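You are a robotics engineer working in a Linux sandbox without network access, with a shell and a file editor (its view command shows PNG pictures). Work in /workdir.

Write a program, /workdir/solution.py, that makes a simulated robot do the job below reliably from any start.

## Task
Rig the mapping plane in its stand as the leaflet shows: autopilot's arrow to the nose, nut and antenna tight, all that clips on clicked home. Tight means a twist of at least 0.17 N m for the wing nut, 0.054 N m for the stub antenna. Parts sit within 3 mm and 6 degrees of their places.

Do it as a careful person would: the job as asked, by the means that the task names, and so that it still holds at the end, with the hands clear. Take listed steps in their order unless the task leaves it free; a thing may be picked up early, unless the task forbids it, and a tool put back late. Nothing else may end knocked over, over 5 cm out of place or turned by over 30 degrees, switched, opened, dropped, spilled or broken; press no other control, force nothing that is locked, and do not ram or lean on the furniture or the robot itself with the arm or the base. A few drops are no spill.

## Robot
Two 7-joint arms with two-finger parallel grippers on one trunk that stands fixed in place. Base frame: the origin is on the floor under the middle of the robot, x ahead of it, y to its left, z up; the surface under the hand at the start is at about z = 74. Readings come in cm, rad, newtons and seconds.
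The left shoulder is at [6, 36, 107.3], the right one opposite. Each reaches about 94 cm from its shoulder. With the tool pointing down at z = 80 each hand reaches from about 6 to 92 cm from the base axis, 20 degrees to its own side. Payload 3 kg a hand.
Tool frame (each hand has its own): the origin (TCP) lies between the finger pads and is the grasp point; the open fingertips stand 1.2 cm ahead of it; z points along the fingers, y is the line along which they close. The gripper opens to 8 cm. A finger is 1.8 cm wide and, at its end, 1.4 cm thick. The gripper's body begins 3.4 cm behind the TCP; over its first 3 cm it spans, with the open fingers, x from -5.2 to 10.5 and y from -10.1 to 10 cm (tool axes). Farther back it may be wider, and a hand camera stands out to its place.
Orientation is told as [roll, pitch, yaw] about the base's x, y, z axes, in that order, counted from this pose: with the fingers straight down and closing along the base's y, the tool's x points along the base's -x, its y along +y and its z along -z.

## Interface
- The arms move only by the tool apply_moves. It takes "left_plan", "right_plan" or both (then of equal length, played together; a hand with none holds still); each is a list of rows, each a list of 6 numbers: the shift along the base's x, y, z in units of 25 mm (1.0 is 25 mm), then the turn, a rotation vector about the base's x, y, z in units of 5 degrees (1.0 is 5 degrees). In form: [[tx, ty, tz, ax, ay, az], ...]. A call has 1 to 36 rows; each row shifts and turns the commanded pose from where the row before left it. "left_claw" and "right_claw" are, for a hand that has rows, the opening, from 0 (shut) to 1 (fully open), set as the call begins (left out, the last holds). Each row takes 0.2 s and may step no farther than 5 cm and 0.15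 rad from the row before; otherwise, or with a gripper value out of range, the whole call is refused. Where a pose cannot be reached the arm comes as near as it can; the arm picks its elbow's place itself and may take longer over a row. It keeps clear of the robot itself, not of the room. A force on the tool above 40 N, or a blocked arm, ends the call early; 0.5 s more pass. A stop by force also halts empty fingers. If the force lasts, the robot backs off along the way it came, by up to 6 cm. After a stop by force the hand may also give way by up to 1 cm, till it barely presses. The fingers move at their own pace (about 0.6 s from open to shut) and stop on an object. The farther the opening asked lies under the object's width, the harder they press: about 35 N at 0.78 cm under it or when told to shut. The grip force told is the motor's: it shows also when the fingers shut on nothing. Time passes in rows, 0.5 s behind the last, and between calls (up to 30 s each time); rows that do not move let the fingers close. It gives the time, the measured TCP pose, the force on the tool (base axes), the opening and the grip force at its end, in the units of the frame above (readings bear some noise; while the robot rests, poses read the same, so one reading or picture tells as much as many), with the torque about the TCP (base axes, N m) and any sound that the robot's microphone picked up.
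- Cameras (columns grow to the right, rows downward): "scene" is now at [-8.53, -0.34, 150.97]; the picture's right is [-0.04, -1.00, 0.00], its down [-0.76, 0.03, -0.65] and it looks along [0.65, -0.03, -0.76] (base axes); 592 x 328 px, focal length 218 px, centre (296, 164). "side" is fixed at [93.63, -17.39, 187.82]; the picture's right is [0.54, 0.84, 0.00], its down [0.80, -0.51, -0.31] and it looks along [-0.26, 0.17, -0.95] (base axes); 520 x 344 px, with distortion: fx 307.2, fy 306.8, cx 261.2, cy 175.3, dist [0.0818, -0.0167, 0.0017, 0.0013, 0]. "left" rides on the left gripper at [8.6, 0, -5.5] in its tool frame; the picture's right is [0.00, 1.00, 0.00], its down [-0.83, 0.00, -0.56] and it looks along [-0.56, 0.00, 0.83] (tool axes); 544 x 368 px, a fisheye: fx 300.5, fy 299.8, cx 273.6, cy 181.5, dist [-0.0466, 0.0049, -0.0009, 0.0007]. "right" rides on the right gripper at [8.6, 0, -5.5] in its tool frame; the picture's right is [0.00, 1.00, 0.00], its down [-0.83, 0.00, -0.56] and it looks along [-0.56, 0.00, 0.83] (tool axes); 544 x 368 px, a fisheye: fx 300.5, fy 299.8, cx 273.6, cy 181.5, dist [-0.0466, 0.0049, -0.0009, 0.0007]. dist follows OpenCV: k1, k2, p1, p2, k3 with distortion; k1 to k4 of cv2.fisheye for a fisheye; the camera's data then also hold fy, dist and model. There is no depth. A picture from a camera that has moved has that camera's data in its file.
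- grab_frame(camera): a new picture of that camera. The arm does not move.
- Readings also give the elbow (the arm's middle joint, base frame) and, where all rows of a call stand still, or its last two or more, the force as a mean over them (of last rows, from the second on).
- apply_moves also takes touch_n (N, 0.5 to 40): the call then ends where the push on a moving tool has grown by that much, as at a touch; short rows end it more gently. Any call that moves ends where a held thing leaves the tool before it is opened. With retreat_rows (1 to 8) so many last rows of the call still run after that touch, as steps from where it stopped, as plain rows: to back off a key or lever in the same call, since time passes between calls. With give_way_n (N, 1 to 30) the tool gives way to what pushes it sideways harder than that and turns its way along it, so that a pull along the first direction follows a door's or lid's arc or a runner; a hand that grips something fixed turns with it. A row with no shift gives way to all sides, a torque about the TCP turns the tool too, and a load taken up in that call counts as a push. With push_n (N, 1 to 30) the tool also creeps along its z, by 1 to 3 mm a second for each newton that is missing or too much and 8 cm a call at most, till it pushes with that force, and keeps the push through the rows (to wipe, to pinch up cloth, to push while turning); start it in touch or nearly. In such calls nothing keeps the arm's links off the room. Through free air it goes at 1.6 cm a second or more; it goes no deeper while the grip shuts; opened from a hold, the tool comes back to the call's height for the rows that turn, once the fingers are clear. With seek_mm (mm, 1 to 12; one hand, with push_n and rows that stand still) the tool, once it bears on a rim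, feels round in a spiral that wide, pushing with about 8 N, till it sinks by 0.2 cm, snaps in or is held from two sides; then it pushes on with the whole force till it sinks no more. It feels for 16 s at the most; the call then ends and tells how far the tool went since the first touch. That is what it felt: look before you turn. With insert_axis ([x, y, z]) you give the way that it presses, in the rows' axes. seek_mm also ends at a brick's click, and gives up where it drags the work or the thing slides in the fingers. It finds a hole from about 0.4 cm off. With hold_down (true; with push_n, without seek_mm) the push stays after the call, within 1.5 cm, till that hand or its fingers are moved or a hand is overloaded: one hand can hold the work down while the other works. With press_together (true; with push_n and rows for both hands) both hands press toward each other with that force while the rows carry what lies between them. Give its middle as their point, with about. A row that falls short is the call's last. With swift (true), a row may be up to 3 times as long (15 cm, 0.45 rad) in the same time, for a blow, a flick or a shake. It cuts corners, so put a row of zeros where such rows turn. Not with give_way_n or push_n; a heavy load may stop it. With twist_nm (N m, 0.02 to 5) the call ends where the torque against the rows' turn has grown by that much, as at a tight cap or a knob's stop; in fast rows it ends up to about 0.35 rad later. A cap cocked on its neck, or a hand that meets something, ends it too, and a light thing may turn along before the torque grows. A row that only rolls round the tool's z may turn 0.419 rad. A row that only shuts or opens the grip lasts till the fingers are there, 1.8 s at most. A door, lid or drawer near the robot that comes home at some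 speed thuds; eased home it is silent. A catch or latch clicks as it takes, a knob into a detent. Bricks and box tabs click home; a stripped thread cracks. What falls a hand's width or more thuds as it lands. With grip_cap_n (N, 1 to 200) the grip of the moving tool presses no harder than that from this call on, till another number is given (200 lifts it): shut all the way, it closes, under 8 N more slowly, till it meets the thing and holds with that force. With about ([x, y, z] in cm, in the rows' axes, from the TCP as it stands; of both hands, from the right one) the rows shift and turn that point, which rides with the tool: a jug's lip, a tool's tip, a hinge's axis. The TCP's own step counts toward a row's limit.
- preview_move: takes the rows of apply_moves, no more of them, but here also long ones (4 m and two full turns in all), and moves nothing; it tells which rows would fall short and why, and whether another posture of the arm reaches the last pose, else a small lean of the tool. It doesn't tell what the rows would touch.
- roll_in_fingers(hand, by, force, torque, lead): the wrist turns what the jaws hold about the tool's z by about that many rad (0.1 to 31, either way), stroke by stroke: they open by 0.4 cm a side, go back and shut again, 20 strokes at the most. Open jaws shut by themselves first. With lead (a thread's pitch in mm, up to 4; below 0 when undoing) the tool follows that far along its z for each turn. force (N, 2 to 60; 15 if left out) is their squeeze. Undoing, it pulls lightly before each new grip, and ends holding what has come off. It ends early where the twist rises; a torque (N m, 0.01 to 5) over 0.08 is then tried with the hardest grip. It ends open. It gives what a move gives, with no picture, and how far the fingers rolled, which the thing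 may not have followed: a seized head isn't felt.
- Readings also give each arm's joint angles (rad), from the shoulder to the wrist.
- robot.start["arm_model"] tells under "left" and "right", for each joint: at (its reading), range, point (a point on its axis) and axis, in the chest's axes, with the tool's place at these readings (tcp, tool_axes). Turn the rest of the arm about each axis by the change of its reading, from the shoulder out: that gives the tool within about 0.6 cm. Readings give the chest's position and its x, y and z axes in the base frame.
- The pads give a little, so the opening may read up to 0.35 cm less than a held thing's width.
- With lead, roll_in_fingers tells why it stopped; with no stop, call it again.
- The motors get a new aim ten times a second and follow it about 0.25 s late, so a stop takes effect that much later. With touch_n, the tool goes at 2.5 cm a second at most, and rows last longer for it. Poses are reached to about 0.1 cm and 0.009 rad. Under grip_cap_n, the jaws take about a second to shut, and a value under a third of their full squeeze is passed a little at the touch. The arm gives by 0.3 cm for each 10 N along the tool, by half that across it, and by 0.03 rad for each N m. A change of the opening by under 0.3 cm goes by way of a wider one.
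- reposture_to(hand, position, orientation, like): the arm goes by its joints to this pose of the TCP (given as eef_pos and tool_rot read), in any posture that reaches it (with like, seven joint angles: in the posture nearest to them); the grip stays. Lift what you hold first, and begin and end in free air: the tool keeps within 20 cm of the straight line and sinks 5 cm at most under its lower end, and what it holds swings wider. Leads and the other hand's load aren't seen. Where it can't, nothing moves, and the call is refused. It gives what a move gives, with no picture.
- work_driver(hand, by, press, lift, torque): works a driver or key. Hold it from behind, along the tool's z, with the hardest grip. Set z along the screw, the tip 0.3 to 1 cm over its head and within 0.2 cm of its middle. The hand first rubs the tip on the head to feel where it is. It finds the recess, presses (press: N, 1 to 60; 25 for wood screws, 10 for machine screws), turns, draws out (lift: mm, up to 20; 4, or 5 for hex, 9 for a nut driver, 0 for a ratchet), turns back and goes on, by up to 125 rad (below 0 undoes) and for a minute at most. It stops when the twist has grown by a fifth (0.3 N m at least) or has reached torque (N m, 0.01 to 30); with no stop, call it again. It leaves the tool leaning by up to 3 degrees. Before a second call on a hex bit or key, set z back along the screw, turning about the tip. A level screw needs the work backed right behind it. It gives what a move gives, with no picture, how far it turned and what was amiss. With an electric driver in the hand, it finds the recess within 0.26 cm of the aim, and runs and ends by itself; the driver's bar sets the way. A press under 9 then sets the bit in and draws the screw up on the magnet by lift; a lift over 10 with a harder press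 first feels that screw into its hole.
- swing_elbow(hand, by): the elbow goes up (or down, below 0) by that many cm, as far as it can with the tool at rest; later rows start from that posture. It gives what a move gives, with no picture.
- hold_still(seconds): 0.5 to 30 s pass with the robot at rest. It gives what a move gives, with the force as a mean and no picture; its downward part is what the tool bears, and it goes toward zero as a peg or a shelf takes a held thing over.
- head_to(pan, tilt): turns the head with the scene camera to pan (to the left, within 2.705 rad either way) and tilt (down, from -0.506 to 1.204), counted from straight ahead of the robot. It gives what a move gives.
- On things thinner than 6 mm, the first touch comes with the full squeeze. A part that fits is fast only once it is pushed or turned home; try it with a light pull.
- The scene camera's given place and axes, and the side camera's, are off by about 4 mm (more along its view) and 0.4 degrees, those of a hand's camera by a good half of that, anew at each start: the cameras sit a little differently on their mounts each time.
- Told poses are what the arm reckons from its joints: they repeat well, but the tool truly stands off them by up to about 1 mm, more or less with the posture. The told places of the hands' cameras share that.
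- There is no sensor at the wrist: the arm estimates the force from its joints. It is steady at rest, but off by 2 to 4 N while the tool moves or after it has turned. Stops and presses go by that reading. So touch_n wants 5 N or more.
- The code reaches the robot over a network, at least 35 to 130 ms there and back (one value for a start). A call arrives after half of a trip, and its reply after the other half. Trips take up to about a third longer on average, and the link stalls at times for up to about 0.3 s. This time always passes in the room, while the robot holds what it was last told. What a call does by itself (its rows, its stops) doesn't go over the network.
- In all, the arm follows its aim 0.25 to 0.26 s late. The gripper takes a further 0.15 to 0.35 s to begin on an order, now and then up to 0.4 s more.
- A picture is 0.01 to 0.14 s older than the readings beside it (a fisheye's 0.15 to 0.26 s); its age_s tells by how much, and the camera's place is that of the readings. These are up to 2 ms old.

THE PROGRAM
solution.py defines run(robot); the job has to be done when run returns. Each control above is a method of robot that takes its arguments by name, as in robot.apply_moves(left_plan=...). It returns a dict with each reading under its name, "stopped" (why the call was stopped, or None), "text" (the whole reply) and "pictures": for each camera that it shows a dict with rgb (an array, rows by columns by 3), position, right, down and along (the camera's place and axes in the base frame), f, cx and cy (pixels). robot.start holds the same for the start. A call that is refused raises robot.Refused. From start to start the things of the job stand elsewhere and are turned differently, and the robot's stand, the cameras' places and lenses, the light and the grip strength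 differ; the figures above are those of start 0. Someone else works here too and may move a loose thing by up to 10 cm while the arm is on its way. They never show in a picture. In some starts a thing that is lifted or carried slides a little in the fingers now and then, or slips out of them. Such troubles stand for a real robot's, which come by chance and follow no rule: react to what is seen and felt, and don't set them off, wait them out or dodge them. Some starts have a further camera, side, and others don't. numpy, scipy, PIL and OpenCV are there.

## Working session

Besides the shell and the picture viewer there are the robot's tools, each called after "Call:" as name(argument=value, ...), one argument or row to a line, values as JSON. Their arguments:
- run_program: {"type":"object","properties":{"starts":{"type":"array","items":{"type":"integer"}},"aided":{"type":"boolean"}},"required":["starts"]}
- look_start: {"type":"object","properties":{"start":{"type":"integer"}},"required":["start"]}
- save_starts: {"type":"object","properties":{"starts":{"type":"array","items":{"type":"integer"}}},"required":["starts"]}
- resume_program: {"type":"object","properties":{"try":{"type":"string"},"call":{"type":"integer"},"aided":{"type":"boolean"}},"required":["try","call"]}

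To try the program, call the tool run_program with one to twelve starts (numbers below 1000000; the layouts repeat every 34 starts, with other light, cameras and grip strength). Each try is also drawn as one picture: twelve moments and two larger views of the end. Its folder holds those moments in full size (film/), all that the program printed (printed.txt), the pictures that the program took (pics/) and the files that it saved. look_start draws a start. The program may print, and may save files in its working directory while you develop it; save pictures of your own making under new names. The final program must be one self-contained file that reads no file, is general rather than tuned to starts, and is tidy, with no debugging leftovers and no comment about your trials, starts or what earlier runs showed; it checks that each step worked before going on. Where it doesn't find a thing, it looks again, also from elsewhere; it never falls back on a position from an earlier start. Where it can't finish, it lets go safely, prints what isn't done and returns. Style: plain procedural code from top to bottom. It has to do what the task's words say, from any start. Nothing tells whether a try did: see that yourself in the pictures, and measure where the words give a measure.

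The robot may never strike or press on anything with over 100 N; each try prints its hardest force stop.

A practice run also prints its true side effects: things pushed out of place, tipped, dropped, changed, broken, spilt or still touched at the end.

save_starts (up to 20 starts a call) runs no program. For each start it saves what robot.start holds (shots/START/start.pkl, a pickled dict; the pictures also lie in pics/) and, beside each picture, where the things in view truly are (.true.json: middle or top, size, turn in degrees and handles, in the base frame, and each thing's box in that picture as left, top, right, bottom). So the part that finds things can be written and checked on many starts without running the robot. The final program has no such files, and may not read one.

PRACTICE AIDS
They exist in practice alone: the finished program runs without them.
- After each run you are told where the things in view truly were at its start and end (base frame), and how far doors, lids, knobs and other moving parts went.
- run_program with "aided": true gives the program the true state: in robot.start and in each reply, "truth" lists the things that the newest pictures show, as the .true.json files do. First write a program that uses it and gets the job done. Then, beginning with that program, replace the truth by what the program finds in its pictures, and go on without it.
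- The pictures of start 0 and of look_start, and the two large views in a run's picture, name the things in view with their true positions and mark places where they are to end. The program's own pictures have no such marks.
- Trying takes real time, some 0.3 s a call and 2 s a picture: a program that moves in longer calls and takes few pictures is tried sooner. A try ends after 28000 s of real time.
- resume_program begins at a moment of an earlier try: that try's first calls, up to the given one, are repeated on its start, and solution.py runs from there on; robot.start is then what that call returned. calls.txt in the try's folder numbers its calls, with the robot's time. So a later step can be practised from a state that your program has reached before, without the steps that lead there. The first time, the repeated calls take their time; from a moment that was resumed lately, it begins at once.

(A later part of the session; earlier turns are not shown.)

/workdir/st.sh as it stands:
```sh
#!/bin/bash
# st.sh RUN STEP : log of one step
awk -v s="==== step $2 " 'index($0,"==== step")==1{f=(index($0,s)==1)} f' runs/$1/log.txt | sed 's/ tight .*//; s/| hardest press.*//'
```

```bash
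cd /workdir && cat src/80_handle.py src/90_run.py
```

```text
# ---------------------------------------------------------------- handling

def approach(part, tool, opening, over):
    """Come down over a part in two stages, fitting it anew at each; tool is in the part's frame."""
    travel(job.hand, raised(part.pose @ tool, 12), opening)
    views = [take_view(job.hand)]
    there = refit(part, views, (12, 6, 3))
    if there:
        glide(job.hand, [raised(part.pose @ tool, over + 4), raised(part.pose @ tool, over)], pace=2.1, rest=1)
        views.append(take_view(job.hand))
        there = refit(part, views, (8, 4, 3))
    gone = [part] * (not there) + [other for view in views for other in strayed(view) if not other.doubted]
    for other in gone:
        other.doubted = True
        lose(other)
    if gone:
        raise Trouble(f"the {gone[0].kind} is not where it was")


def roomy_opening(tool, width, others, spares):
    """The first opening, so much wider than the part, at which the fingers have the most room."""
    def leeway(spare):
        fingers = carry(tool, finger_points(width + spare))
        return (margins_kept(fingers, height_maps(others)[:2]) * (fingers[:, 2].min() > job.table + 0.05)
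                + 0.5 * (spare == spares[-1]))

    return width + max(spares, key=leeway)


def take_hold(part, plan):
    hand, hold = plan.hand, plan.hold
    note("pick", part.kind, hand, "cost", plan.cost, hold.point, "w", hold.width, "ASKEW" * (ASKEW in hold.uses), "tilt", slant(part.pose @ plan.tool) / DEG, "to", plan.goal[:3, 3], "lean", lean(part.pose) / DEG, lean(plan.goal) / DEG)  # DEV
    work_with(hand)
    top = carry(part.pose, MODELS[part.kind].corners)[:, 2].max()
    over = np.clip(top - carry(part.pose @ plan.tool, PAD_CORNERS)[:, 2].min() + 0.8, 2.5, 4.8)
    approach(part, plan.tool, roomy_opening(part.pose @ plan.tool, hold.width, poses_of(part), (2.0, 1.4, 0.9, 0.5)), over)
    tool = part.pose @ plan.tool
    move(hand, [tool], pace=0.45, touch_n=10)
    if length(tool_pose(hand)[:3, 3] - tool[:3, 3]) > 0.35:
        lose(part)
        raise Trouble(f"the fingers did not get around the {part.kind}")
    move(hand, [], rest=2, opening=0)
    tool, width = tool_pose(hand), job.now[hand + "_gripper_width"]
    held = inverse(tool) @ part.pose
    held = shift(y=-carry(held, hold.point)[1]) @ held
    lose(part)
    if not max((hold.width - 0.7) * (ASKEW not in hold.uses), 0.15) < width < hold.width + 0.35:
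        raise Trouble(f"the fingers did not close on the {part.kind}")
    job.load = Record(part=part, hold=hold, held=held, width=width, origin=tool @ held)
    job.heard = ""


def pick_up(part, plan):
    take_hold(part, plan)
    if part.kind.endswith("wing"):
        for hidden in job.things:
            if hidden.pose is None and hidden.kind in GRIPS:
                hidden.last_seen = part.last_seen
    glide(job.hand, [raised(job.aim[job.hand], 0.6), raised(job.aim[job.hand], 3)], pace=1.3)
    job.load.width = job.now[job.hand + "_gripper_width"]
    check_load()


def check_load():
    if job.now[job.hand + "_gripper_width"] < 0.15:
        raise Trouble(f"the {job.load.part.kind} slipped out")


def release(spares=(0.8,)):
    """Open the fingers and draw them up off the part."""
    hand = job.hand
    opening = roomy_opening(job.aim[hand], job.load.width, poses_of(), spares)
    job.load.part.pose, job.load = tool_pose(hand) @ job.load.held, None
    move(hand, [], rest=2, opening=opening, grip_cap_n=200)
    glide(hand, [raised(job.aim[hand], 1), raised(job.aim[hand], 7)], pace=2.1, rest=1)


def set_down(goal):
    """Stand the held part on the table. If the hand cannot level it, it rocks onto its foot in a light grip."""
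    hand, part = job.hand, job.load.part
    unsure = ASKEW in job.load.hold.uses or not is_upright(job.load.origin)
    tool = goal @ inverse(job.load.held)
    travel(hand, raised(tool, 10))
    unsure |= not refit_load([take_view(hand)])
    pose, corners = tool @ job.load.held, MODELS[part.kind].corners
    for share in (1, 0.5, 0):
        goal = nudged(pose, np.r_[0, 0, 0, share * turn_between(pose, at_rest(part.kind, pose))], tool[:3, 3])
        goal = raised(goal, job.table - carry(goal, corners)[:, 2].min())
        if stance_costs(hand, [raised(goal, 0.15) @ inverse(job.load.held)], job.load.width,
                        height_maps(poses_of()))[0][0] < np.inf:
            break
    tool, flat = goal @ inverse(job.load.held), raised(at_rest(part.kind, goal), job.table)
    note("set down", "share", share, "leaning", length(turn_between(goal, flat)) / DEG, "unsure", unsure)  # DEV
    glide(hand, [raised(tool, 4)], pace=2.1)
    if not move(hand, [raised(tool, 0.6)], pace=0.4, touch_n=8):
        move(hand, [raised(tool, -0.8)], pace=0.15, touch_n=6)
    check_load()
    if length(turn_between(goal, flat)) > 4 * DEG:
        move(hand, [], rest=2, opening=0, grip_cap_n=3)
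        move(hand, rocking_path(part.kind, job.aim[hand] @ job.load.held, job.aim[hand]), rest=1)
    release((2.4, 1.6, 0.8))
    part.pose = flat
    if not refit(part, [take_view(hand)], (12, 6, 3)):
        lose(part)
    elif unsure:
        examine(part, 0.6)


def put_back():
    """Set the held part down on bare table, or else where it came from."""
    load = job.load
    option = Record(hand=job.hand, hold=load.hold, tools=(load.origin @ inverse(load.held))[None], costs=np.zeros(1),
                    joints=joints_now(job.hand)[None])
    places = free_places(load.part, at_rest(load.part.kind, load.origin), 4)
    plan = best_onward(load.part, carry_plans(load.origin, [option], [(raised(goal, 0.2), cost) for goal, cost in places],
                                              poses_of()))
    set_down(plan.goal if plan else load.origin)


def let_go():
    """Get the working hand empty and up in the air, without letting anything fall."""
    hand = job.hand
    for _ in range(3):
        if job.load and job.now[hand + "_gripper_width"] >= 0.15:
            with contextlib.suppress(Trouble):
                put_back()
    if job.load:
        job.load.part.last_seen, job.load = tool_pose(hand)[:3, 3], None
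    move(hand, [], rest=2, opening=max(job.now[hand + "_gripper_width"] + 0.6, job.opening[hand]), grip_cap_n=200)
    move(hand, [raised(job.aim[hand], max(job.table + 16 - job.aim[hand][2, 3], 2))], pace=2.0)


def slide(part, plan):
    note("slide", part.kind, plan.hand, plan.way, "tilt", slant(part.pose @ plan.tool) / DEG)  # DEV
    hand = plan.hand
    work_with(hand)
    approach(part, plan.tool, 0, 3.0)
    tool = part.pose @ plan.tool
    glide(hand, [raised(tool, 0.6)], pace=1.0)
    move(hand, [raised(tool, -0.5)], pace=0.12, touch_n=6)
    stopped = move(hand, [shift(*plan.way) @ job.aim[hand]], pace=0.35, push_n=7, insert_axis=[0, 0, -1])
    part.pose = shift(*(job.aim[hand] - tool)[:2, 3]) @ part.pose
    if stopped:
        lose(part)
        raise Trouble(stopped)
    glide(hand, [raised(job.aim[hand], 12)], pace=2.5)
    move(hand, [], rest=2, opening=WIDEST)
    score, part.pose = settle([take_view(hand)], part.kind, part.pose, poses_of(part))
    note("slid", score)  # DEV
    if score < 0.5:
        lose(part)


# ---------------------------------------------------------------- seating

def lookout(step, tool):
    """A pose high over the seat from which the camera sees much of the base, past the held part."""
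    base, hand = thing_called(step.base), job.hand
    points = carry(base.pose, MODELS[base.kind].edge_points[::3])
    points = points[length(points - seat_pose(step)[:3, 3]) < 9]
    offsets = np.vstack([box((0, -5), (0, 5, -5, 10, -10), [0]) @ tool[:3, :3].T, (-3, 0, 0)])
    tools = [shift(x, y, step.depth + 7) @ tool for x, y, _ in offsets]
    maps, model = height_maps(poses_of()), MODELS[step.kind]
    costs = stance_costs(hand, tools, job.load.width, maps)[0] + 0.06 * length(offsets)
    costs += 9 * (margins_kept(placed(tools, carry(job.load.held, model.skin[model.skin_picks])), maps[3:]) == 0)
    for k, pose in enumerate(tools):
        view = changed(job.last_view, tool=pose, pose=pose @ job.mount[hand], fingers=finger_poses(job.load.width),
                       load=[(step.kind, pose @ job.load.held)])
        costs[k] -= np.log(in_sight(view, points, near_to(poses_of(), step.kind, seat_pose(step))).sum() + 5)
    return tools[costs.argmin()]


def lower_in(step, goal):
    """Lower the held part toward the goal till it bears."""
    hand = job.hand
    tool, foot = goal @ inverse(job.load.held), job.load.held[:3, 3]
    above = raised(tool, step.depth + 0.55)
    glide(hand, [raised(above, 0.7), above], pace=0.6, rest=1)
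    miss = np.r_[carry(above, foot) - carry(tool_pose(hand), foot), turn_between(tool_pose(hand), above)]
    note("miss", miss[:3], miss[3:] / DEG)  # DEV
    tool = nudged(tool, 0.7 * miss, carry(tool, foot))
    move(hand, [raised(tool, step.depth + 0.25)], pace=0.2)
    note("above", carry(tool_pose(hand), foot) - goal[:3, 3])  # DEV
    move(hand, [raised(tool, (seat_pose(step) - goal)[2, 3] - 0.6)], pace=0.14, touch_n=6)
    check_load()
    note("touch", carry(tool_pose(hand), foot) - seat_pose(step)[:3, 3])  # DEV


def has_entered(step, slack):
    """Whether the held part has clicked, or sunk onto its thread or to its seat, less this slack."""
    height = (tool_pose(job.hand) @ job.load.held - seat_pose(step))[2, 3]
    return "snap" in job.heard or height < (0.7 if step.kind in TWIST else 0.25 + slack)


def bring_in(step, goal):
    """Bring the held part over its seat, measure both, and lower it in."""
    hand, base = job.hand, thing_called(step.base)
    place = inverse(base.pose) @ goal
    travel(hand, lookout(step, goal @ inverse(job.load.held)))
    views = []

    def measure(reaches):
        views.append(take_view(hand))
        seen = refit_load(views)
        refit(base, views, reaches)
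        held = job.load.held
        tool = base.pose @ place @ inverse(held)
        room = stance_costs(hand, [shift(-0.3, 0, 0.3) @ tool, tool], job.load.width,
                            height_maps(poses_of())[[0, 0, 1, 2]])[0].min() < np.inf
        if not seen or not room or step.kind in TWIST and max(length(held[:2, 3]), 4 * length(held[:2, 2])) > 0.25:
            raise Trouble(f"the {step.kind} has slid in the fingers")
        return tool

    tool = measure((10, 5, 3))
    for offset in (0, 0, 0.15, -0.15):
        over = max(job.aim[hand][2, 3] - tool[2, 3] - 2, step.depth + 2.2)
        glide(hand, [raised(tool, over), raised(tool, step.depth + 2.2)], pace=2.1, rest=1)
        tool = measure((6, 4, 3))
        job.heard = ""
        lower_in(step, shift(offset) @ base.pose @ place)
        if not has_entered(step, 2.5 * lean(goal)):
            move(hand, [], rest=4, push_n=10, seek_mm=3, insert_axis=[0, 0, -1])
            check_load()
            note("seek", (tool_pose(hand) @ job.load.held - seat_pose(step))[:3, 3])  # DEV
        if has_entered(step, np.clip(9 * (lean(goal) - 0.03), 2.5 * lean(goal), 1.0)):
            return
        glide(hand, [raised(job.aim[hand], step.depth + 1)], pace=0.6)
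        views.clear()
    raise Trouble(f"the {step.kind} does not go in")


def press_home(step):
    """Press the held part into its seat. A clip must be heard to click, or else hold against a light pull."""
    hand, start = job.hand, job.aim[job.hand]
    for depth in (0.65, 0.95):
        move(hand, [raised(start, -depth)], pace=0.15, rest=1)
        move(hand, [start])
        if step.kind not in CLIPS or "snap" in job.heard:
            return
    if not move(hand, [raised(start, 0.9)], pace=0.1, touch_n=9):
        raise Trouble(f"the {step.kind} did not click home")
    move(hand, [raised(start, -0.65), start], pace=0.15)


def screw_down(step):
    """Run the held part down its thread, then turn on in a firm grip till the pads slip on it.

    It is tight when, after that, the twist asked for is there before it turns.
    """
    hand, start = job.hand, job.aim[job.hand]
    start = raised(start, seat_pose(step)[2, 3] + job.load.hold.floor + 1.45 - start[2, 3])
    snug = False
    for _ in range(9):
        reply = call("roll_in_fingers", hand=hand, by=31, force=22, torque=1.25 * TWIST[step.kind], lead=0.8)
        job.aim[hand] = tool_pose(hand)
        firm = "twist" in (reply["stopped"] or "")
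        if firm and snug and abs(float(re.search(r"rolled: (\S+)", reply["text"])[1])) < 0.5:
            return
        snug = firm
        wrist = SIDE[hand] * (joints_now(hand)[6] - job.arms[hand].ranges[6].mean())
        square = start @ turn(z=turn_between(start, job.aim[hand]) @ start[:3, 2] + snug * np.clip(wrist - 0.6, -2, 0))
        glide(hand, [square], pace=0.2, rest=1)
        if snug:
            move(hand, [], rest=7, opening=0, grip_cap_n=30)
            check_load()
            move(hand, [square @ turn(z=angle * DEG) for angle in range(5, 71, 5)])
            move(hand, [], rest=2, opening=job.load.width + 1.0, grip_cap_n=200)
    raise Trouble(f"the {step.kind} does not get tight")


def is_in_place(step, pose, slack=0.45):
    """Whether the part lies at its seat, as nearly as the pictures can tell."""
    model, home = MODELS[step.kind], seat_pose(step)
    angle = min(length(turn_between(home @ alike, pose)) for alike in step.turns) if len(step.turns) < 3 else lean(pose)
    return length(carry(pose, model.middle) - carry(home, model.middle)) < slack and angle < 8 * DEG


def sits_right(step, part):
    """Look at a part that was put in; when in doubt, look again from other sides."""
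    base, hand = thing_called(step.base), job.hand
    alike = min(step.turns, key=lambda alike: length(turn_between(seat_pose(step) @ alike, part.pose)))
    views = [take_view(hand)]
    for spread in ([0.1, 0.1, 0.3, 0.05, 0.05, 0.05], [0.3, 0.3, 0.6, 0.12, 0.12, 0.1]):
        refit(base, views, (6, 4, 3))
        part.pose = seat_pose(step) @ alike
        others = near_to(poses_of(part), part.kind, part.pose)
        fits = [fit_pose(views, part.kind, raised(part.pose, up), spread, others, (10, 6, 3)) for up in (0, 0.8)]
        scores = [agreement(views, part.kind, fit, others) - handicap for fit, handicap in zip(fits, (0, 0.08))]
        seen = fits[np.argmax(scores)]
        note("sits", (inverse(part.pose) @ seen)[:3, 3], turn_between(part.pose, seen) / DEG, scores, job.heard)  # DEV
        if max(scores) > 0.35 and is_in_place(step, seen):
            return True
        if len(views) == 1:
            views += look_around(middle_of(part), 13.0, 17, 3)
    part.pose = seen
    if max(scores) < 0.35:
        lose(part)
    return False


def press_flat(step, part):
    """If a plate has stuck on its pins, press it down with a fingertip on either side of them."""
    if part.pose is None or length((part.pose - seat_pose(step))[:2, 3]) > 0.5:
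        return False
    options = pick_options(part.kind, seat_pose(step), poses_of(part), PRESSING, 1)
    if not options:
        return False
    hand, tool = options[0].hand, options[0].tools[0]
    note("press flat", hand, slant(tool) / DEG)  # DEV
    work_with(hand)
    travel(hand, raised(tool, 7), 1.5)
    glide(hand, [raised(tool, step.depth + 0.5)], pace=1.5)
    move(hand, [raised(tool, -0.4)], pace=0.14, touch_n=14)
    glide(hand, [raised(tool, 7)], pace=2.1, rest=1)
    return True


def put_in(step, part, plan):
    """Take the part to its seat, make it fast and make sure of it."""
    if is_in_place(step, part.pose):
        take_hold(part, plan)
    else:
        pick_up(part, plan)
        bring_in(step, plan.goal)
    if step.kind in TWIST:
        try:
            screw_down(step)
        finally:
            release()
    else:
        if lean(plan.goal) < 5 * DEG:
            press_home(step)
        release()
    if not (sits_right(step, part) or press_flat(step, part) and sits_right(step, part)):
        raise Trouble(f"the {part.kind} does not sit right")
    part.seated = True


# ---------------------------------------------------------------- the job

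def move_aside(part):
    """Take one step toward having the part upright and easy to get at; tells whether there was one."""
    part.moves += 1
    part, plan = clearing_plan(part) or (part, None)
    if hasattr(plan, "way"):
        slide(part, plan)
    elif plan:
        pick_up(part, plan)
        set_down(plan.goal)
        part.staged = True
    return plan is not None


def part_for(number):
    """The part for this step; of two alike, the one farther left goes to the left wing."""
    alike = [thing for thing in job.things if thing.kind == STEPS[number].kind and not thing.seated]
    alike.sort(key=lambda thing: np.inf if thing.pose is None else -thing.pose[1, 3])
    for later, thing in enumerate(alike):
        thing.step = number + later
    return alike[0]


def advance(number):
    """Do the next thing that this step needs; tells whether its part is now seated."""
    for thing in job.things:
        if thing.pose is None and thing.last_seen is not None:
            search(thing)
    part = part_for(number)
    if part.pose is None:
        uncover(part)
        return False
    for other in loose_parts():
        in_danger = other is not part and not other.staged and other.moves < 6 and would_be_shut_in(other, number)
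        if in_danger and move_aside(other):
            return False
    plans = seat_plans(part, part.pose, poses_of(part))
    if (not plans or plans[0].cost > 4.5 and not part.staged) and move_aside(part):
        return False
    if not plans:
        lose(part)
        raise Trouble(f"there is no way to get at the {part.kind}")
    put_in(STEPS[number], part, plans[0])
    return True


def rig(number):
    """Carry out one step of the leaflet, trying again where something goes wrong."""
    troubles, job.bad_spots = [], []
    for _ in range(30):
        try:
            if advance(number):
                return
        except Trouble as trouble:
            note("TROUBLE", trouble)  # DEV
            troubles.append(str(trouble))
            job.bad_spots.append(tool_pose(job.hand))
            let_go()
            if len(troubles) > 9:
                break
    raise Hopeless(troubles[-1] if troubles else f"the {STEPS[number].kind} cannot be brought to its seat")


def begin(robot):
    job.robot, job.now = robot, dict(robot.start)
    chest = shift(*job.now["chest position"])
    chest[:3, :3] = np.transpose(job.now["chest axes"])
    for hand in HANDS:
        arm = {name: np.array(values, float) for name, values in job.now["arm_model"][hand].items()}
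        tool = shift(*arm["tcp"])
        tool[:3, :3] = Rotation.from_matrix(arm["tool_axes"].T).as_matrix()
        job.arms[hand] = Record(chest=chest, tool=tool, at=arm["at"], ranges=arm["range"], points=arm["point"],
                                axes=arm["axis"] / length(arm["axis"])[:, None])
        job.aim[hand], job.opening[hand] = tool_pose(hand), WIDEST
    survey()


def run(robot):
    done = 0
    try:
        begin(robot)
        for number in range(len(STEPS)):
            rig(number)
            done += 1
        print("The plane is rigged.")
    except (Trouble, Hopeless) as reason:
        print(f"Stopped: {reason}. Not done:", ", ".join(step.kind for step in STEPS[done:]))
    with contextlib.suppress(Trouble):
        park(job.hand)
```

```bash
cd /workdir && ./st.sh 016_start63 16 | grep -E "^(pick|TROUBLE|examined|set down|in hand|slide|slid)" | cut -c1-150 | tail -90
```

```text
TROUBLE stopped in row 3 (right hand): the held thing left the tool; the commanded pose is now the measured one
examined fin 0.79 [78.27 -31.91 74.71] up [-0.02 -1.00 -0.08] ((0.79 95) (0.22 95) (0.10 94) (0.08 94) (0.06 95) (0.06 94) (0.05 95) (0.05 0) (0.04 0)
pick fin right cost -3.24 [0.00 0.00 1.35] w 4.80  tilt 16.02 to [80.11 -28.55 75.00] lean 94.88 94.57
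in hand fin wide [0.00 -0.05 0.10] [-0.50 -0.14 -0.04] 0.69
set down share 1 leaning 0.00 unsure True
examined fin 0.81 [78.06 -31.85 74.72] up [-0.01 -1.00 -0.08] ((0.81 95) (0.22 94) (0.09 94) (0.08 95) (0.08 94) (0.06 94) (0.05 0) (0.05 95) (0.04 0)
pick fin right cost -3.25 [0.00 0.00 1.35] w 4.80  tilt 16.01 to [80.08 -28.53 75.00] lean 94.85 94.57
in hand fin wide [0.06 -0.03 0.14] [-0.38 -0.18 0.48] 0.72
set down share 1 leaning 0.00 unsure True
examined fin 0.80 [78.15 -31.87 74.71] up [-0.01 -1.00 -0.09] ((0.80 95) (0.23 94) (0.08 94) (0.08 95) (0.07 94) (0.06 94) (0.05 95) (0.04 1) (0.04 0)
pick fin right cost -3.25 [0.00 0.00 1.35] w 4.80  tilt 16.01 to [80.04 -28.51 75.00] lean 94.92 94.57
in hand fin wide [0.07 -0.03 0.07] [-0.57 0.74 0.54] 0.72
set down share 1 leaning 0.00 unsure True
examined fin 0.82 [78.13 -31.89 74.74] up [-0.01 -1.00 -0.08] ((0.82 95) (0.22 94) (0.09 95) (0.08 95) (0.07 95) (0.06 94) (0.04 95) (0.04 0) (0.04 0)
pick fin right cost -3.26 [0.00 0.00 1.35] w 4.80  tilt 16.01 to [80.05 -28.52 75.00] lean 94.69 94.57
in hand fin wide [0.09 -0.03 0.07] [-0.45 0.10 0.60] 0.70
set down share 1 leaning 0.00 unsure True
examined fin 0.81 [78.13 -31.85 74.74] up [-0.01 -1.00 -0.09] ((0.81 95) (0.21 94) (0.10 95) (0.08 94) (0.07 94) (0.07 95) (0.04 95) (0.04 0) (0.04 0)
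pick fin right cost -3.25 [0.00 0.00 1.35] w 4.80  tilt 16.01 to [80.05 -28.52 75.00] lean 94.89 94.57
in hand fin wide [0.08 -0.05 0.06] [-0.19 1.38 0.12] 0.71
set down share 1 leaning 0.00 unsure True
examined fin 0.79 [78.00 -31.87 74.71] up [-0.01 -1.00 -0.08] ((0.79 95) (0.22 94) (0.09 95) (0.08 94) (0.07 94) (0.07 94) (0.05 95) (0.04 0) (0.04 0)
pick fin right cost -3.27 [0.00 0.00 1.35] w 4.80  tilt 16.01 to [80.02 -28.50 75.00] lean 94.86 94.57
in hand fin wide [0.12 -0.01 0.09] [-0.67 -1.11 0.98] 0.72
set down share 1 leaning 0.00 unsure True
examined fin 0.80 [78.00 -31.85 74.72] up [-0.02 -1.00 -0.09] ((0.80 95) (0.21 94) (0.09 95) (0.08 95) (0.08 94) (0.06 94) (0.05 95) (0.04 0) (0.04 1)
pick fin right cost -3.26 [0.00 0.00 1.35] w 4.80  tilt 16.02 to [80.05 -28.51 75.00] lean 94.92 94.57
in hand fin wide [0.14 0.01 0.03] [-0.90 0.78 1.44] 0.72
set down share 1 leaning 0.00 unsure True
examined fin 0.81 [77.98 -31.90 74.71] up [-0.01 -1.00 -0.08] ((0.81 95) (0.22 94) (0.10 94) (0.09 95) (0.08 94) (0.06 94) (0.04 95) (0.04 0) (0.04 95
pick fin right cost -3.25 [0.00 0.00 1.35] w 4.80  tilt 16.01 to [80.11 -28.55 75.00] lean 94.75 94.57
in hand fin wide [0.06 -0.04 0.11] [-0.36 -0.32 0.44] 0.72
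set down share 1 leaning 0.00 unsure True
examined fin 0.79 [78.14 -31.84 74.71] up [-0.01 -1.00 -0.08] ((0.79 95) (0.22 94) (0.09 95) (0.08 95) (0.08 94) (0.06 94) (0.05 95) (0.04 0) (0.04 0)
pick fin right cost -3.25 [0.00 0.00 1.35] w 4.80  tilt 16.02 to [80.11 -28.55 75.00] lean 94.82 94.57
in hand fin wide [0.04 -0.05 0.10] [-0.64 0.37 -0.13] 0.71
set down share 1 leaning 0.00 unsure True
examined fin 0.81 [78.07 -31.89 74.70] up [-0.00 -1.00 -0.09] ((0.81 95) (0.22 94) (0.10 95) (0.08 94) (0.08 94) (0.06 94) (0.05 95) (0.04 0) (0.04 1)
pick fin right cost -3.25 [0.00 0.00 1.35] w 4.80  tilt 16.00 to [80.05 -28.51 75.00] lean 94.93 94.57
in hand fin wide [0.06 -0.04 0.06] [-0.52 1.47 0.28] 0.71
set down share 1 leaning 0.00 unsure True
examined fin 0.82 [78.01 -31.82 74.71] up [-0.01 -1.00 -0.08] ((0.82 95) (0.22 94) (0.08 95) (0.08 95) (0.08 94) (0.06 94) (0.04 95) (0.04 0) (0.04 1)
pick fin right cost -3.26 [0.00 0.00 1.35] w 4.80  tilt 16.01 to [80.04 -28.51 75.00] lean 94.83 94.57
in hand fin wide [0.02 -0.04 0.10] [-0.35 -0.19 0.30] 0.71
set down share 1 leaning 0.00 unsure True
examined fin 0.81 [78.13 -31.79 74.72] up [-0.01 -1.00 -0.09] ((0.81 95) (0.22 94) (0.10 95) (0.08 95) (0.07 94) (0.06 94) (0.05 95) (0.05 1) (0.04 1)
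pick fin right cost -3.26 [0.00 0.00 1.35] w 4.80  tilt 16.01 to [80.02 -28.50 75.00] lean 94.94 94.57
in hand fin wide [0.04 -0.04 0.07] [-0.42 0.61 0.28] 0.71
set down share 1 leaning 0.00 unsure True
examined fin 0.81 [78.08 -31.81 74.74] up [-0.01 -1.00 -0.08] ((0.81 95) (0.22 94) (0.09 95) (0.08 94) (0.08 94) (0.06 94) (0.05 95) (0.04 0) (0.04 1)
pick fin right cost -3.27 [0.00 0.00 1.35] w 4.80  tilt 16.01 to [80.00 -28.49 75.00] lean 94.87 94.57
in hand fin wide [0.12 -0.03 0.07] [-0.02 0.19 0.72] 0.73
set down share 1 leaning 0.00 unsure True
examined fin 0.80 [78.02 -31.87 74.70] up [-0.01 -1.00 -0.08] ((0.80 95) (0.22 94) (0.10 94) (0.08 95) (0.08 94) (0.07 94) (0.05 0) (0.05 95) (0.04 0)
pick fin right cost -3.27 [0.00 0.00 1.35] w 4.80  tilt 16.00 to [79.99 -28.48 75.00] lean 94.75 94.57
TROUBLE stopped in row 7 (right hand): the held thing left the tool; the commanded pose is now the measured one
examined fin 0.79 [78.89 -32.26 74.69] up [-0.01 -1.00 -0.09] ((0.79 95) (0.22 95) (0.09 94) (0.07 95) (0.07 95) (0.05 94) (0.05 0) (0.04 95) (0.04 0)
pick fin right cost -3.22 [0.00 0.00 1.35] w 4.80  tilt 16.02 to [79.86 -28.41 75.00] lean 94.92 94.57
in hand fin wide [-0.07 -0.07 0.20] [-0.26 -0.11 -0.45] 0.84
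set down share 1 leaning 0.00 unsure True
examined fin 0.80 [78.15 -31.86 74.71] up [-0.01 -1.00 -0.08] ((0.80 95) (0.22 94) (0.08 95) (0.08 95) (0.08 94) (0.06 94) (0.05 95) (0.04 0) (0.04 0)
pick fin right cost -3.23 [0.00 0.00 1.35] w 4.80  tilt 16.02 to [79.84 -28.40 75.00] lean 94.86 94.57
in hand fin wide [-0.02 -0.06 0.22] [1.51 0.45 -0.63] 0.86
set down share 1 leaning 0.00 unsure True
examined fin 0.79 [78.07 -31.89 74.71] up [-0.02 -1.00 -0.08] ((0.79 95) (0.22 95) (0.11 95) (0.10 95) (0.08 94) (0.06 94) (0.05 95) (0.05 0) (0.04 0)
pick fin right cost -3.23 [0.00 0.00 1.35] w 4.80  tilt 16.02 to [79.85 -28.41 75.00] lean 94.78 94.57
TROUBLE stopped in row 7 (right hand): the held thing left the tool; the commanded pose is now the measured one
examined fin 0.77 [84.78 -26.27 74.67] up [-0.00 -1.00 -0.09] ((0.77 95) (0.21 95) (0.09 94) (0.08 95) (0.06 94) (0.05 94) (0.05 0) (0.04 95) (0.04 1)
pick fin right cost -2.10 [0.00 0.00 1.35] w 4.80  tilt 30.00 to [80.26 -27.97 75.00] lean 95.18 94.57
in hand fin wide [-0.02 0.00 0.25] [0.79 -1.63 1.56] 0.70
set down share 1 leaning 0.00 unsure True
examined fin 0.80 [80.16 -31.81 74.69] up [0.00 -1.00 -0.08] ((0.80 95) (0.22 94) (0.11 94) (0.09 94) (0.07 95) (0.06 95) (0.05 94) (0.04 0) (0.03 0) 
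pick fin right cost -3.77 [0.00 0.00 1.35] w 4.80  tilt 0.11 to [80.35 -27.97 75.00] lean 94.76 94.57
TROUBLE stopped in row 3 (right hand): the held thing left the tool; the commanded pose is now the measured one
examined fin 0.81 [80.81 -31.08 74.72] up [0.00 -1.00 -0.08] ((0.81 95) (0.22 95) (0.09 94) (0.09 94) (0.08 95) (0.07 94) (0.04 0) (0.04 0) (0.04 0) (
pick fin right cost -3.53 [0.00 0.00 1.35] w 4.80  tilt 0.19 to [76.71 -29.65 75.00] lean 94.83 94.57
in hand fin wide [-0.05 0.01 0.09] [0.06 0.02 -0.09] 0.95
set down share 1 leaning 0.00 unsure True
examined fin 0.81 [80.13 -32.03 74.68] up [-0.00 -1.00 -0.09] ((0.81 95) (0.22 94) (0.08 94) (0.08 94) (0.07 95) (0.06 94) (0.06 95) (0.05 0) (0.04 0)
pick fin right cost -3.77 [0.00 0.00 1.35] w 4.80  tilt 0.10 to [76.70 -29.67 75.00] lean 94.91 94.57
in hand fin wide [0.02 0.02 0.04] [0.65 0.90 0.85] 0.71
set down share 1 leaning 0.00 unsure True
examined fin 0.80 [80.00 -31.95 74.67] up [0.01 -1.00 -0.09] ((0.80 95) (0.22 94) (0.10 94) (0.08 95) (0.08 94) (0.06 94) (0.06 95) (0.04 0) (0.04 0) 
pick fin right cost -3.76 [0.00 0.00 1.35] w 4.80  tilt 0.39 to [76.76 -29.59 75.00] lean 95.00 94.57
TROUBLE stopped in row 7 (right hand): the held thing left the tool; the commanded pose is now the measured one
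examined fin 0.79 [76.32 -29.32 74.69] up [0.01 -1.00 -0.09] ((0.79 95) (0.22 95) (0.08 94) (0.08 94) (0.08 94) (0.06 94) (0.06 95) (0.05 0) (0.04 0) 
pick fin right cost -3.47 [0.00 0.00 1.35] w 4.80  tilt 8.01 to [73.97 -31.74 75.00] lean 95.02 94.57
in hand fin wide [0.06 -0.07 0.05] [-0.65 -1.04 -0.10] 0.63
set down share 1 leaning 0.00 unsure True
examined fin 0.80 [77.98 -31.98 74.69] up [-0.01 -1.00 -0.09] ((0.80 95) (0.23 95) (0.09 94) (0.07 95) (0.07 95) (0.07 95) (0.05 95) (0.04 0) (0.04 0)
```

```bash
cd /workdir && cat src/20_models.py | sed -n 1,110p; cat dbg1.py; grep -n "FALLEN" -A8 src/40_search.py | head -40; cat exp2.py; cat exp3.py; cat build.py
```

```text
# ---------------------------------------------------------------- the kit
# Each part is drawn as it sits on the plane: x to the tail, z up, its foot at z = 0.

def fuselage_shape():
    bay, deck, half = 6.12e0, 8.42e0, 2.99e0
    front, step, back, belly = -18.98e0, -4.98e0, 5.05e0, 3.05e0
    tail = 7.85e0
    solids = [(WHITE, box((front, step), span(half), (belly, bay))),
              (WHITE, mirrored([(step, half, belly), (step, half, deck), (back, half, belly), (back, half, deck),
                                (10.09e0, 0.42e0, deck), (10.31e0, 1.02e0, 6.68e0)])),
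              (ORANGE, mirrored([(front, 2.59e0, 8.53e0), (front, 3.03e0, 8.1), (front, 2.87e0, belly),
                                 (-20.74e0, 1.92e0, 7.60e0), (-20.52e0, 2.34e0, 3.6), (-21.56e0, 1.32e0, 6.52e0),
                                 (-21.82e0, 1.42e0, 4.3), (-22.30e0, 0.5, 5.4)])),
              (BLACK, rod(6.94e0, [(0.58e0, 10.3), (0.56e0, 13.6)])),
              (GREY, box((13.53e0, 18.47e0), span(1.17e0), (6.24e0, tail)))]
    socket, base, stud, pin, pin_top = 7.80e0, 0.81e0, 0.24e0, 0.29e0, 10.49e0
    solids += [(GREY, post(socket, 0, [(base, deck), (base, 8.65e0)])),
               (WOOD, post(socket, 0, [(0.31e0, 8.6), (0.21e0, 9.53e0)])),
               (GREY, post(0, 0, [(stud, deck), (stud, 11.54e0)]))]
    pins = [(x, y, deck, pin_top, pin) for x in span(2.50e0) for y in span(1.80e0)]
    pins += [(x, 0, tail, 9.84e0, 0.23e0) for x in span(1.25e0, 16.05e0)]
    pins += [(x, y, bay, 6.70e0, 0.18e0) for x in span(5.00e0, -11.99e0) for y in span(2.15e0)]
    solids += [(GREY, post(x, y, [(radius, foot), (radius, top - 0.15), (radius - 0.08, top)]))
               for x, y, foot, top, radius in pins]
    bays = [(-15.61e0, 2.63e0, 1.71e0), (-10.90e0, 1.62e0, 1.92e0), (-7.35e0, 1.47e0, 1.58e0)]
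    return solids, [(WHITE, oblong(span(long, x), span(wide), bay)) for x, long, wide in bays], 0.3


def stand_shape():
    board, bar = 0.50e0, span(1.58e0, -0.19e0)
    solids = [box((-22.84e0, 19.40e0), span(3.98e0), (0, board)), box(bar, span(27.46e0), (0, board)),
              box((-22.75e0, -22.07e0), span(1.17e0), (board, 5.71e0)), box((15.03e0, 19.30e0), span(1.18e0), (board, 6.11e0))]
    solids += [box(bar, span(0.58e0, side * y), (board, 8.48e0)) for y in (10.99e0, 25.97e0) for side in (1, -1)]
    solids += [box(span(0.88e0, x), (side * 3.05, side * 3.78e0), (board, 4.08e0)) for x in (-15.48e0, 2.00e0)
               for side in (1, -1)]
    return [(WOOD, solid) for solid in solids], [], 0.7


def leaflet_shape():
    return [(WHITE, mirrored([(0, 21.0e0, 0), (14.85e0, 21.0e0, 25.7e0), (14.85, 21.0, 0)]))], [], 1.0


def rest_shape():
    solids = [box(span(0.68e0, x), span(3.39e0), (0, 1.50e0)) for x in span(9.0e0)]
    return [(WOOD, solid) for solid in solids + [box(span(9.0), span(0.79e0), (0, 0.41e0))]], [], 0.5


def wing_shape(side, band):
    root, tip, top = 3.20e0, 28.00e0, 2.12e0
    inner = np.array([(-4.42e0, 0.29e0), (-4.0, 0.91e0), (-3.2, 1.11e0), (-1.8, 1.30e0), (0, 1.13e0), (2.0, 0.80e0),
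                      (4.42e0, 0.12e0), (-4.07e0, 0)])
    outer = np.array([(-3.20e0, 0.19e0), (-3.2, 0.35e0), (-2.5, 0.82e0), (-1.4, 0.97e0), (0, 0.90e0), (1.6, 0.63e0),
                      (3.59e0, 0.12e0), (-3.04e0, 0)])
    stations = [root, 19.99e0, 23.97e0, tip]
    ribs = [np.insert(inner + (outer - inner) * (y - root) / (tip - root), 1, side * y, axis=1) for y in stations]
    solids = [(colour, np.vstack(ribs[k:k + 2])) for k, colour in enumerate((WHITE, band, WHITE))]
    block = 1.14e0
    solids.append((GREY, box(span(4.20e0), (side * 0.49e0, side * root), (0, block))))
    marks = [(GREY, ring(x, side * 1.8, block, 0.31e0)) for x in span(2.50e0)]
    wall, gap = 0.34e0, 0.12e0
    for x, y, long, wide in ((-0.60e0, 9.21e0, 1.8, 0.8), (-0.61e0, 16.49e0, 1.15, 0.6), (-0.61e0, 26.57e0, 1.99e0, 0.6)):
        solids.append((GREY, box(span(long + wall, x), span(wide + wall, side * y), (0.4, top))))
        marks.append((GREY, oblong(span(long + gap, x), span(wide + gap, side * y), top)))
    return solids, marks, 0.35


def battery_shape():
    return [(BLUE, box(span(2.56e0), span(1.57e0), (0, 3.31e0)))], [], 0.2


def camera_shape():
    return [(BLACK, box(span(1.47e0), span(1.76e0), (0, 3.31e0)))], [], 0.2


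def autopilot_shape():
    top, point, base, half = 3.23e0, -1.15e0, 0.30e0, 0.93e0
    arrow = [(x, y, z) for x, y in ((point, 0), (base, half), (base, -half)) for z in (top - 0.05, top + 0.04)]
    return [(PURPLE, box(span(1.36e0), span(1.47e0), (0, top))), (WHITE, np.array(arrow))], [], 0.15


def hatch_shape():
    top, peg = 2.30e0, 0.22
    return [(ORANGE, box(span(6.88e0), span(2.77e0), (0, top))),
            (GREY, post(-0.02e0, 0, [(peg, top), (peg, 3.3)]))], [], 0.3


def gps_shape():
    radius = 1.56e0
    return [(BLACK, post(0, 0, [(radius, 0), (radius, 1.24e0), (1.2, 1.30e0), (0.5, 1.40e0)], 32))], [], 0.2


def clamp_shape():
    top = 0.80e0
    holes = [(0, 0)] + [(x, y) for x in span(2.50e0) for y in span(1.80e0)]
    return ([(BLACK, rounded(3.81e0, 2.70e0, 0.82e0, (0, top)))],
            [(BLACK, ring(x, y, top, 0.41e0, 12)) for x, y in holes], 0.25)


def nut_shape():
    radius, top = 1.23e0, 1.49e0
    return ([(RED, post(0, 0, [(0.80e0, 0), (radius, 0.38e0), (radius, top)], 24))],
            [(RED, ring(0, 0, top, 0.27e0, 12))], 0.2)


def servo_shape():
    top = 2.34e0
    return [(BLUE, box(span(1.12e0), span(0.59e0), (0, top))),
            (WHITE, box(span(0.97e0, -0.01e0), span(0.20e0), (2.55, 2.7)))], [], 0.12
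from sim import *
def setup(s):
    W=WW[s]
    job.things=[new_thing(*w) for w in W]; job.top=np.zeros(MAP_SIZE,bool); F=W[0][1]
    a,b=map_cells(np.array([[F[0,3]-30,F[1,3]-66],[F[0,3]+45,F[1,3]+66]])); job.top[a[0]:a[1],b[0]:b[1]]=1
    for n in {t.step for t in loose_parts()}: part_for(n)
    return F
if __name__=='__main__':
  for s in sorted(WW):
    F=setup(s); out=[]
    for p in loose_parts():
        c=pick_cost(p.kind,p.pose,rigged_up_to(0))
        if c>3:
            L=inverse(F)@p.pose
            out.append('%s %.1f (%.1f,%.1f,%.0f°)'%(p.kind,c,L[0,3],L[1,3],heading(L)/DEG))
    print(s,F[:2,3].round(),out,flush=True)
136:FALLEN = {**dict.fromkeys(("battery", "camera", "autopilot", "hatch", "servo", "gps", "nut"), SIDES + TOP),
137-          **dict.fromkeys(("winglet", "fin"), [(0, 1, 0.08), (0, -1, 0.08)]),
138-          **dict.fromkeys(("pod", "green wing", "red wing"), TOP), "antenna": [(0, 1, 0.1), (0, -1, 0.1)]}
139-
140-
141-def at_rest(kind, pose):
142-    """How the part settles on z = 0 from this pose."""
143:    return resting(kind, pose, min([-UP, *FALLEN.get(kind, ())], key=lambda down: pose[2, :3] @ down))
144-
145-
146-FLAT = [1.0, 1.0, 0.08, 0.01, 0.01, 0.3]
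147-LOOSE = [1.0, 1.0, 1.0, 0.25, 0.25, 0.3]
148-LOOK_ALIKE = {"autopilot": (90, 180, 270), "camera": (90,), "winglet": (180,), "fin": (180,), "tailplane": (180,)}
149-
150-
151-def share_in_sight(view, kind, pose, others):
_DROP={2:[0,1,2,3,4],3:[15,16,17],34:[5,9,11,13],59:[5,6,7,8],68:[0,1,2,15,16,17]}
_CONF['steps']=_DROP.get(_START,[15,16,17])
_wb=would_be_shut_in
def would_be_shut_in(part, number): return part.step in _CONF['steps'] and _wb(part,number)
if _START in (51,52,61):
    GRIPS['tailplane']=GRIPS['tailplane'][:3]; STEPS[15].leans=np.array([11,13,15,16,17])*DEG
_bring=bring_in; _done=set()
def bring_in(step,goal):
    if _START in _DROP and step.kind not in _done and not (_START==59 and step.kind=='green wing') and not (_START==68 and step.kind=='tailplane'):
        _done.add(step.kind); h=job.hand; a=job.aim[h]
        glide(h,[raised(a,8)])
        move(h,[raised(a,11)@turn(y=.2)@turn(x=.15)],opening=WIDEST,pace=1.0); move(h,[],rest=4,opening=0)
        raise Trouble('test drop')
    return _bring(step,goal)
_FLIP={1,3,4}
if _START in _FLIP: _CONF['steps']=[0,1,2,3,4,5,6][5*(_START!=1):]
if _START in (3,4):
    _wb=would_be_shut_in
    def would_be_shut_in(part, number): return False
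_bring=bring_in; _done={}
def bring_in(step,goal):
    if _START in _FLIP and step.kind.endswith(('wing','hatch')) and _done.get(step.kind,0)<2:
        _done[step.kind]=n=_done.get(step.kind,0)+1; h=job.hand
        T=raised(goal@inverse(job.load.held),14+3*n); T=shift(-6+(_START==4)*10,SIDE[h]*(6*n+4*(_START==3)))@T
        travel(h,T); T2=nudged(T,np.r_[0,0,0,0,-1.15,0],T[:3,3])
        move(h,[T2]); move(h,[],rest=4,opening=WIDEST); move(h,[T],rest=4,opening=0)
        raise Trouble('test drop')
    return _bring(step,goal)
import glob,re,sys,os
"""build.py [final] [state=runs/.../stateNN.pkl] [last=N]"""
t=''.join(open(f).read() for f in sorted(glob.glob('/workdir/src/*.py')))
t=re.sub(r'(\d\.\d+)e0',r'\1',t); conf={}; extra=''
for a in sys.argv[1:]:
    if a.startswith('state='):
        import pickle
        conf['state']=os.path.abspath(a[6:]); print('resume at call',pickle.load(open(a[6:],'rb'))[1])
    elif a.startswith('exp='): extra=open(a[4:]).read()
    elif '=' in a: conf[a.split('=')[0]]=eval(a.split('=')[1])
if 'final' in sys.argv:
    t=''.join(l for l in t.splitlines(True) if not l.rstrip().endswith('# DEV')); t=re.sub(r'\n{4,}','\n\n\n',t).rstrip('\n')+'\n'
else: t+=open('/workdir/devtail.py').read()+'_CONF = %r\n'%conf+extra
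compile(t,'solution.py','exec'); open('/workdir/solution.py','w').write(t)
```

```bash
cd /workdir && grep -h "^pick " runs/*/printed.txt | awk '{n=NF; if ($(n-1)>30) print $2, ($2=="red"||$2=="green")?$3:"", int($(n-1)/20+0.5)*20, int($n/10+0.5)*10}' | sort | uniq -c
```

```text
(no output)
```

```bash
cd /workdir && cat st.sh; cat sim.py; sed -n 110,172p src/20_models.py; sed -n 120,145p src/40_search.py
```

```text
#!/bin/bash
# st.sh RUN STEP : log of one step
awk -v s="==== step $2 " 'index($0,"==== step")==1{f=(index($0,s)==1)} f' runs/$1/log.txt | sed 's/ tight .*//; s/| hardest press.*//'
from dev import *
import dev
st=pickle.load(open('shots/0/start.pkl','rb')); dev.survey=lambda:0; begin(Record(start=st)); WW=pickle.load(open('worlds.pkl','rb'))
def pick(part,plan):
    job.load=Record(part=part,plan=plan,tilt=slant(part.pose@plan.tool)/DEG,cost=0); job.hand=plan.hand
def down(goal): l=job.load; print(f'[{l.part.kind} t{l.tilt:.0f}'+(' ASKEW %.1f'%l.plan.hold.cost+str(l.plan.hold.ways[0].round(1))+' f%.1f'%l.plan.hold.floor)*(ASKEW in l.plan.hold.uses)+']',end=' '); l.part.pose=raised(at_rest(l.part.kind,goal),job.table); job.load=None; lean(goal)%(np.pi/2)>.3 and print(f"L{lean(goal)/DEG:.0f} s{slant(goal@l.plan.tool)/DEG:.0f}",end=" ")
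def put(step,part,plan):
    pick(part,plan); goal=plan.goal
    l=job.load; l.part.pose=seat_pose(step); l.part.seated=True; job.load=None
    if l.plan.cost>4.5 or lean(goal)>.02: print(f'{l.part.kind}({l.plan.cost:.1f} t{l.tilt:.0f} L{lean(goal)/DEG:.0f})',end=' ')
def sl(part,plan): print(f'[SLIDE {part.kind} {length(plan.way):.0f} t{slant(part.pose@plan.tool)/DEG:.0f}]',end=' '); part.pose=shift(*plan.way)@part.pose
dev.pick_up,dev.set_down,dev.put_in,dev.slide=pick,down,put,sl
def play(W):
    job.things=[new_thing(*w) for w in W]; job.top=np.zeros(MAP_SIZE,bool); F=W[0][1]
    a,b=map_cells(np.array([[F[0,3]-25.5,F[1,3]-70],[F[0,3]+47,F[1,3]+70]])); job.top[a[0]:a[1],b[0]:b[1]]=1
    for n in {t.step for t in loose_parts()}: part_for(n)
    for n,step in enumerate(STEPS):
        if not any(t.kind==step.kind for t in loose_parts()): job.things.append(new_thing(step.kind,seat_pose(step))); job.things[-1].seated=True; continue
        try:
            for i in range(14):
                if advance(n): break
            else: raise Trouble('loop')
        except Trouble as e:
            p=part_for(n); print('!!FAIL',step.kind,e,middle_of(p).round(),end=' '); p.pose=seat_pose(step); p.seated=True
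if __name__=='__main__':
  for s in map(int,sys.argv[1:]):
    if s in WW: t=time.time(); print(s,end=': '); play(WW[s]); print('%.0fs'%(time.time()-t),flush=True)
            (WHITE, box(span(0.97e0, -0.01e0), span(0.20e0), (2.55, 2.7)))], [], 0.12


def pod_shape():
    axis, body = 2.17, 1.2
    solids = [(WHITE, rod(axis, [(1.04, -4.02), (body, -3.45), (body, 1.19), (0.39, 3.19)])),
              (GREY, box(span(1.76), span(0.77), (0, 1.2))),
              (BLACK, rod(axis, [(0.93, -4.05), (0.93, -4.83)])),
              (BLUE, rod(axis, [(0.93, -4.8), (0.93, -5.21)])),
              (ORANGE, rod(axis, [(0.76, -5.15), (0.62, -5.85), (0.08, -6.67)]))]
    blade = np.array([(0, 0.6, 0.3), (0, 0.6, -0.3), (0.18, 2.3, 0.56), (-0.18, 2.3, -0.56),
                      (0.07, 4.0, 0.42), (-0.07, 4.0, -0.42), (0, 5.05, 0.08), (0, 5.05, -0.08)])
    solids += [(BLACK, blade * [1, side, side] + [-5.49, 0, axis]) for side in (1, -1)]
    return solids, [], 0.2


def blade_shape(foot, edge, half):
    """A grey foot with an orange blade on it."""
    return [(GREY, foot), (ORANGE, mirrored([(x, half, z) for x, z in edge]))], [], 0.18


def winglet_shape():
    foot, top = 0.91e0, 5.33e0
    return blade_shape(box(span(1.95e0), span(0.58e0), (0, foot)),
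                       [(-1.76e0, foot), (1.94e0, foot), (2.72e0, top), (0.76e0, top)], 0.22e0)


def fin_shape():
    foot, top = 1.39e0, 8.10e0
    return blade_shape(rounded(2.38e0, 0.89e0, 0.40e0, (0, foot)),
                       [(-2.05e0, foot), (2.24e0, foot), (2.78e0, top), (0.62e0, top)], 0.30e0)


def tailplane_shape():
    top = 0.8
    edge = [(-2.55e0, 1.39e0), (-0.24e0, 8.8), (2.46e0, 8.8)]
    return ([(WHITE, mirrored([(x, y, z) for x, y in edge for z in (0, top)]))],
            [(WHITE, ring(x, 0, top, 0.34e0, 12)) for x in span(1.25)], 0.3)


def antenna_shape():
    collar, shoulder = 0.84e0, 1.13e0
    return [(WOOD, post(0, 0, [(collar, 0), (collar, shoulder)])),
            (BLACK, post(0, 0, [(0.59e0, shoulder), (0.59e0, 3.5), (0.39e0, 5.85e0), (0.34e0, 6.0)]))], [], 0.18


# The gripper, in the tool's frame; a finger's inner face lies at y = 0.

def finger_shape():
    pad, heel = 0.94, -0.51
    outline = [(side * x, z) for x, z in ((0.85, heel), (0.82, 0.98), (0.61, 1.2)) for side in (1, -1)]
    return [(BLACK, np.array([(x, y, z) for x, z in outline for y in (0, pad)])),
            (WHITE, np.array([(x, y, z) for x, z in outline for y in (pad, 1.43)])),
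            (WHITE, np.vstack([box(span(0.86), (0.79, 1.54), [heel]), box(span(1.03), (1.73, 2.5), [-2.2])])),
            (WHITE, box(span(1.05), (1.14, 2.48), (-3.6, -2.27)))], [], 0.12


SHAPES = {"fuselage": fuselage_shape(), "stand": stand_shape(), "leaflet": leaflet_shape(), "rest": rest_shape(),
          "green wing": wing_shape(1, GREEN), "red wing": wing_shape(-1, RED), "battery": battery_shape(),
          "camera": camera_shape(), "autopilot": autopilot_shape(), "hatch": hatch_shape(), "gps": gps_shape(),
          "clamp": clamp_shape(), "nut": nut_shape(), "servo": servo_shape(), "pod": pod_shape(),
          "winglet": winglet_shape(), "fin": fin_shape(), "tailplane": tailplane_shape(),
          "antenna": antenna_shape(), "finger": finger_shape()}
    within = ((cells >= 0) & (cells < volume.top.shape)).all(1)
    for paint in set(model.skin_colours):
        covered = np.zeros(volume.top.shape, np.uint8)
        covered[tuple(cells[within & (model.skin_colours == paint)].T)] = 1
        volume.odds[paint] *= 1 - cv2.dilate(covered, np.ones((3, 3), np.uint8))


def resting(kind, pose, down):
    """The pose tipped about the thing's lowest corner till that direction of it points down, and stood on z = 0."""
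    corners = carry(pose, MODELS[kind].corners)
    pose = nudged(pose, np.r_[0, 0, 0, turn_onto(pose[:3, :3] @ down, -UP)], corners[corners[:, 2].argmin()])
    return raised(pose, -carry(pose, MODELS[kind].corners)[:, 2].min())


# The directions of a part that may point down after a fall.
SIDES, TOP = [(0, 1, 0), (1, 0, 0), (0, -1, 0), (-1, 0, 0)], [(0, 0, 1)]
FALLEN = {**dict.fromkeys(("battery", "camera", "autopilot", "hatch", "servo", "gps", "nut"), SIDES + TOP),
          **dict.fromkeys(("winglet", "fin"), [(0, 1, 0.08), (0, -1, 0.08)]),
          **dict.fromkeys(("pod", "green wing", "red wing"), TOP), "antenna": [(0, 1, 0.1), (0, -1, 0.1)]}


def at_rest(kind, pose):
    """How the part settles on z = 0 from this pose."""
    return resting(kind, pose, min([-UP, *FALLEN.get(kind, ())], key=lambda down: pose[2, :3] @ down))
```

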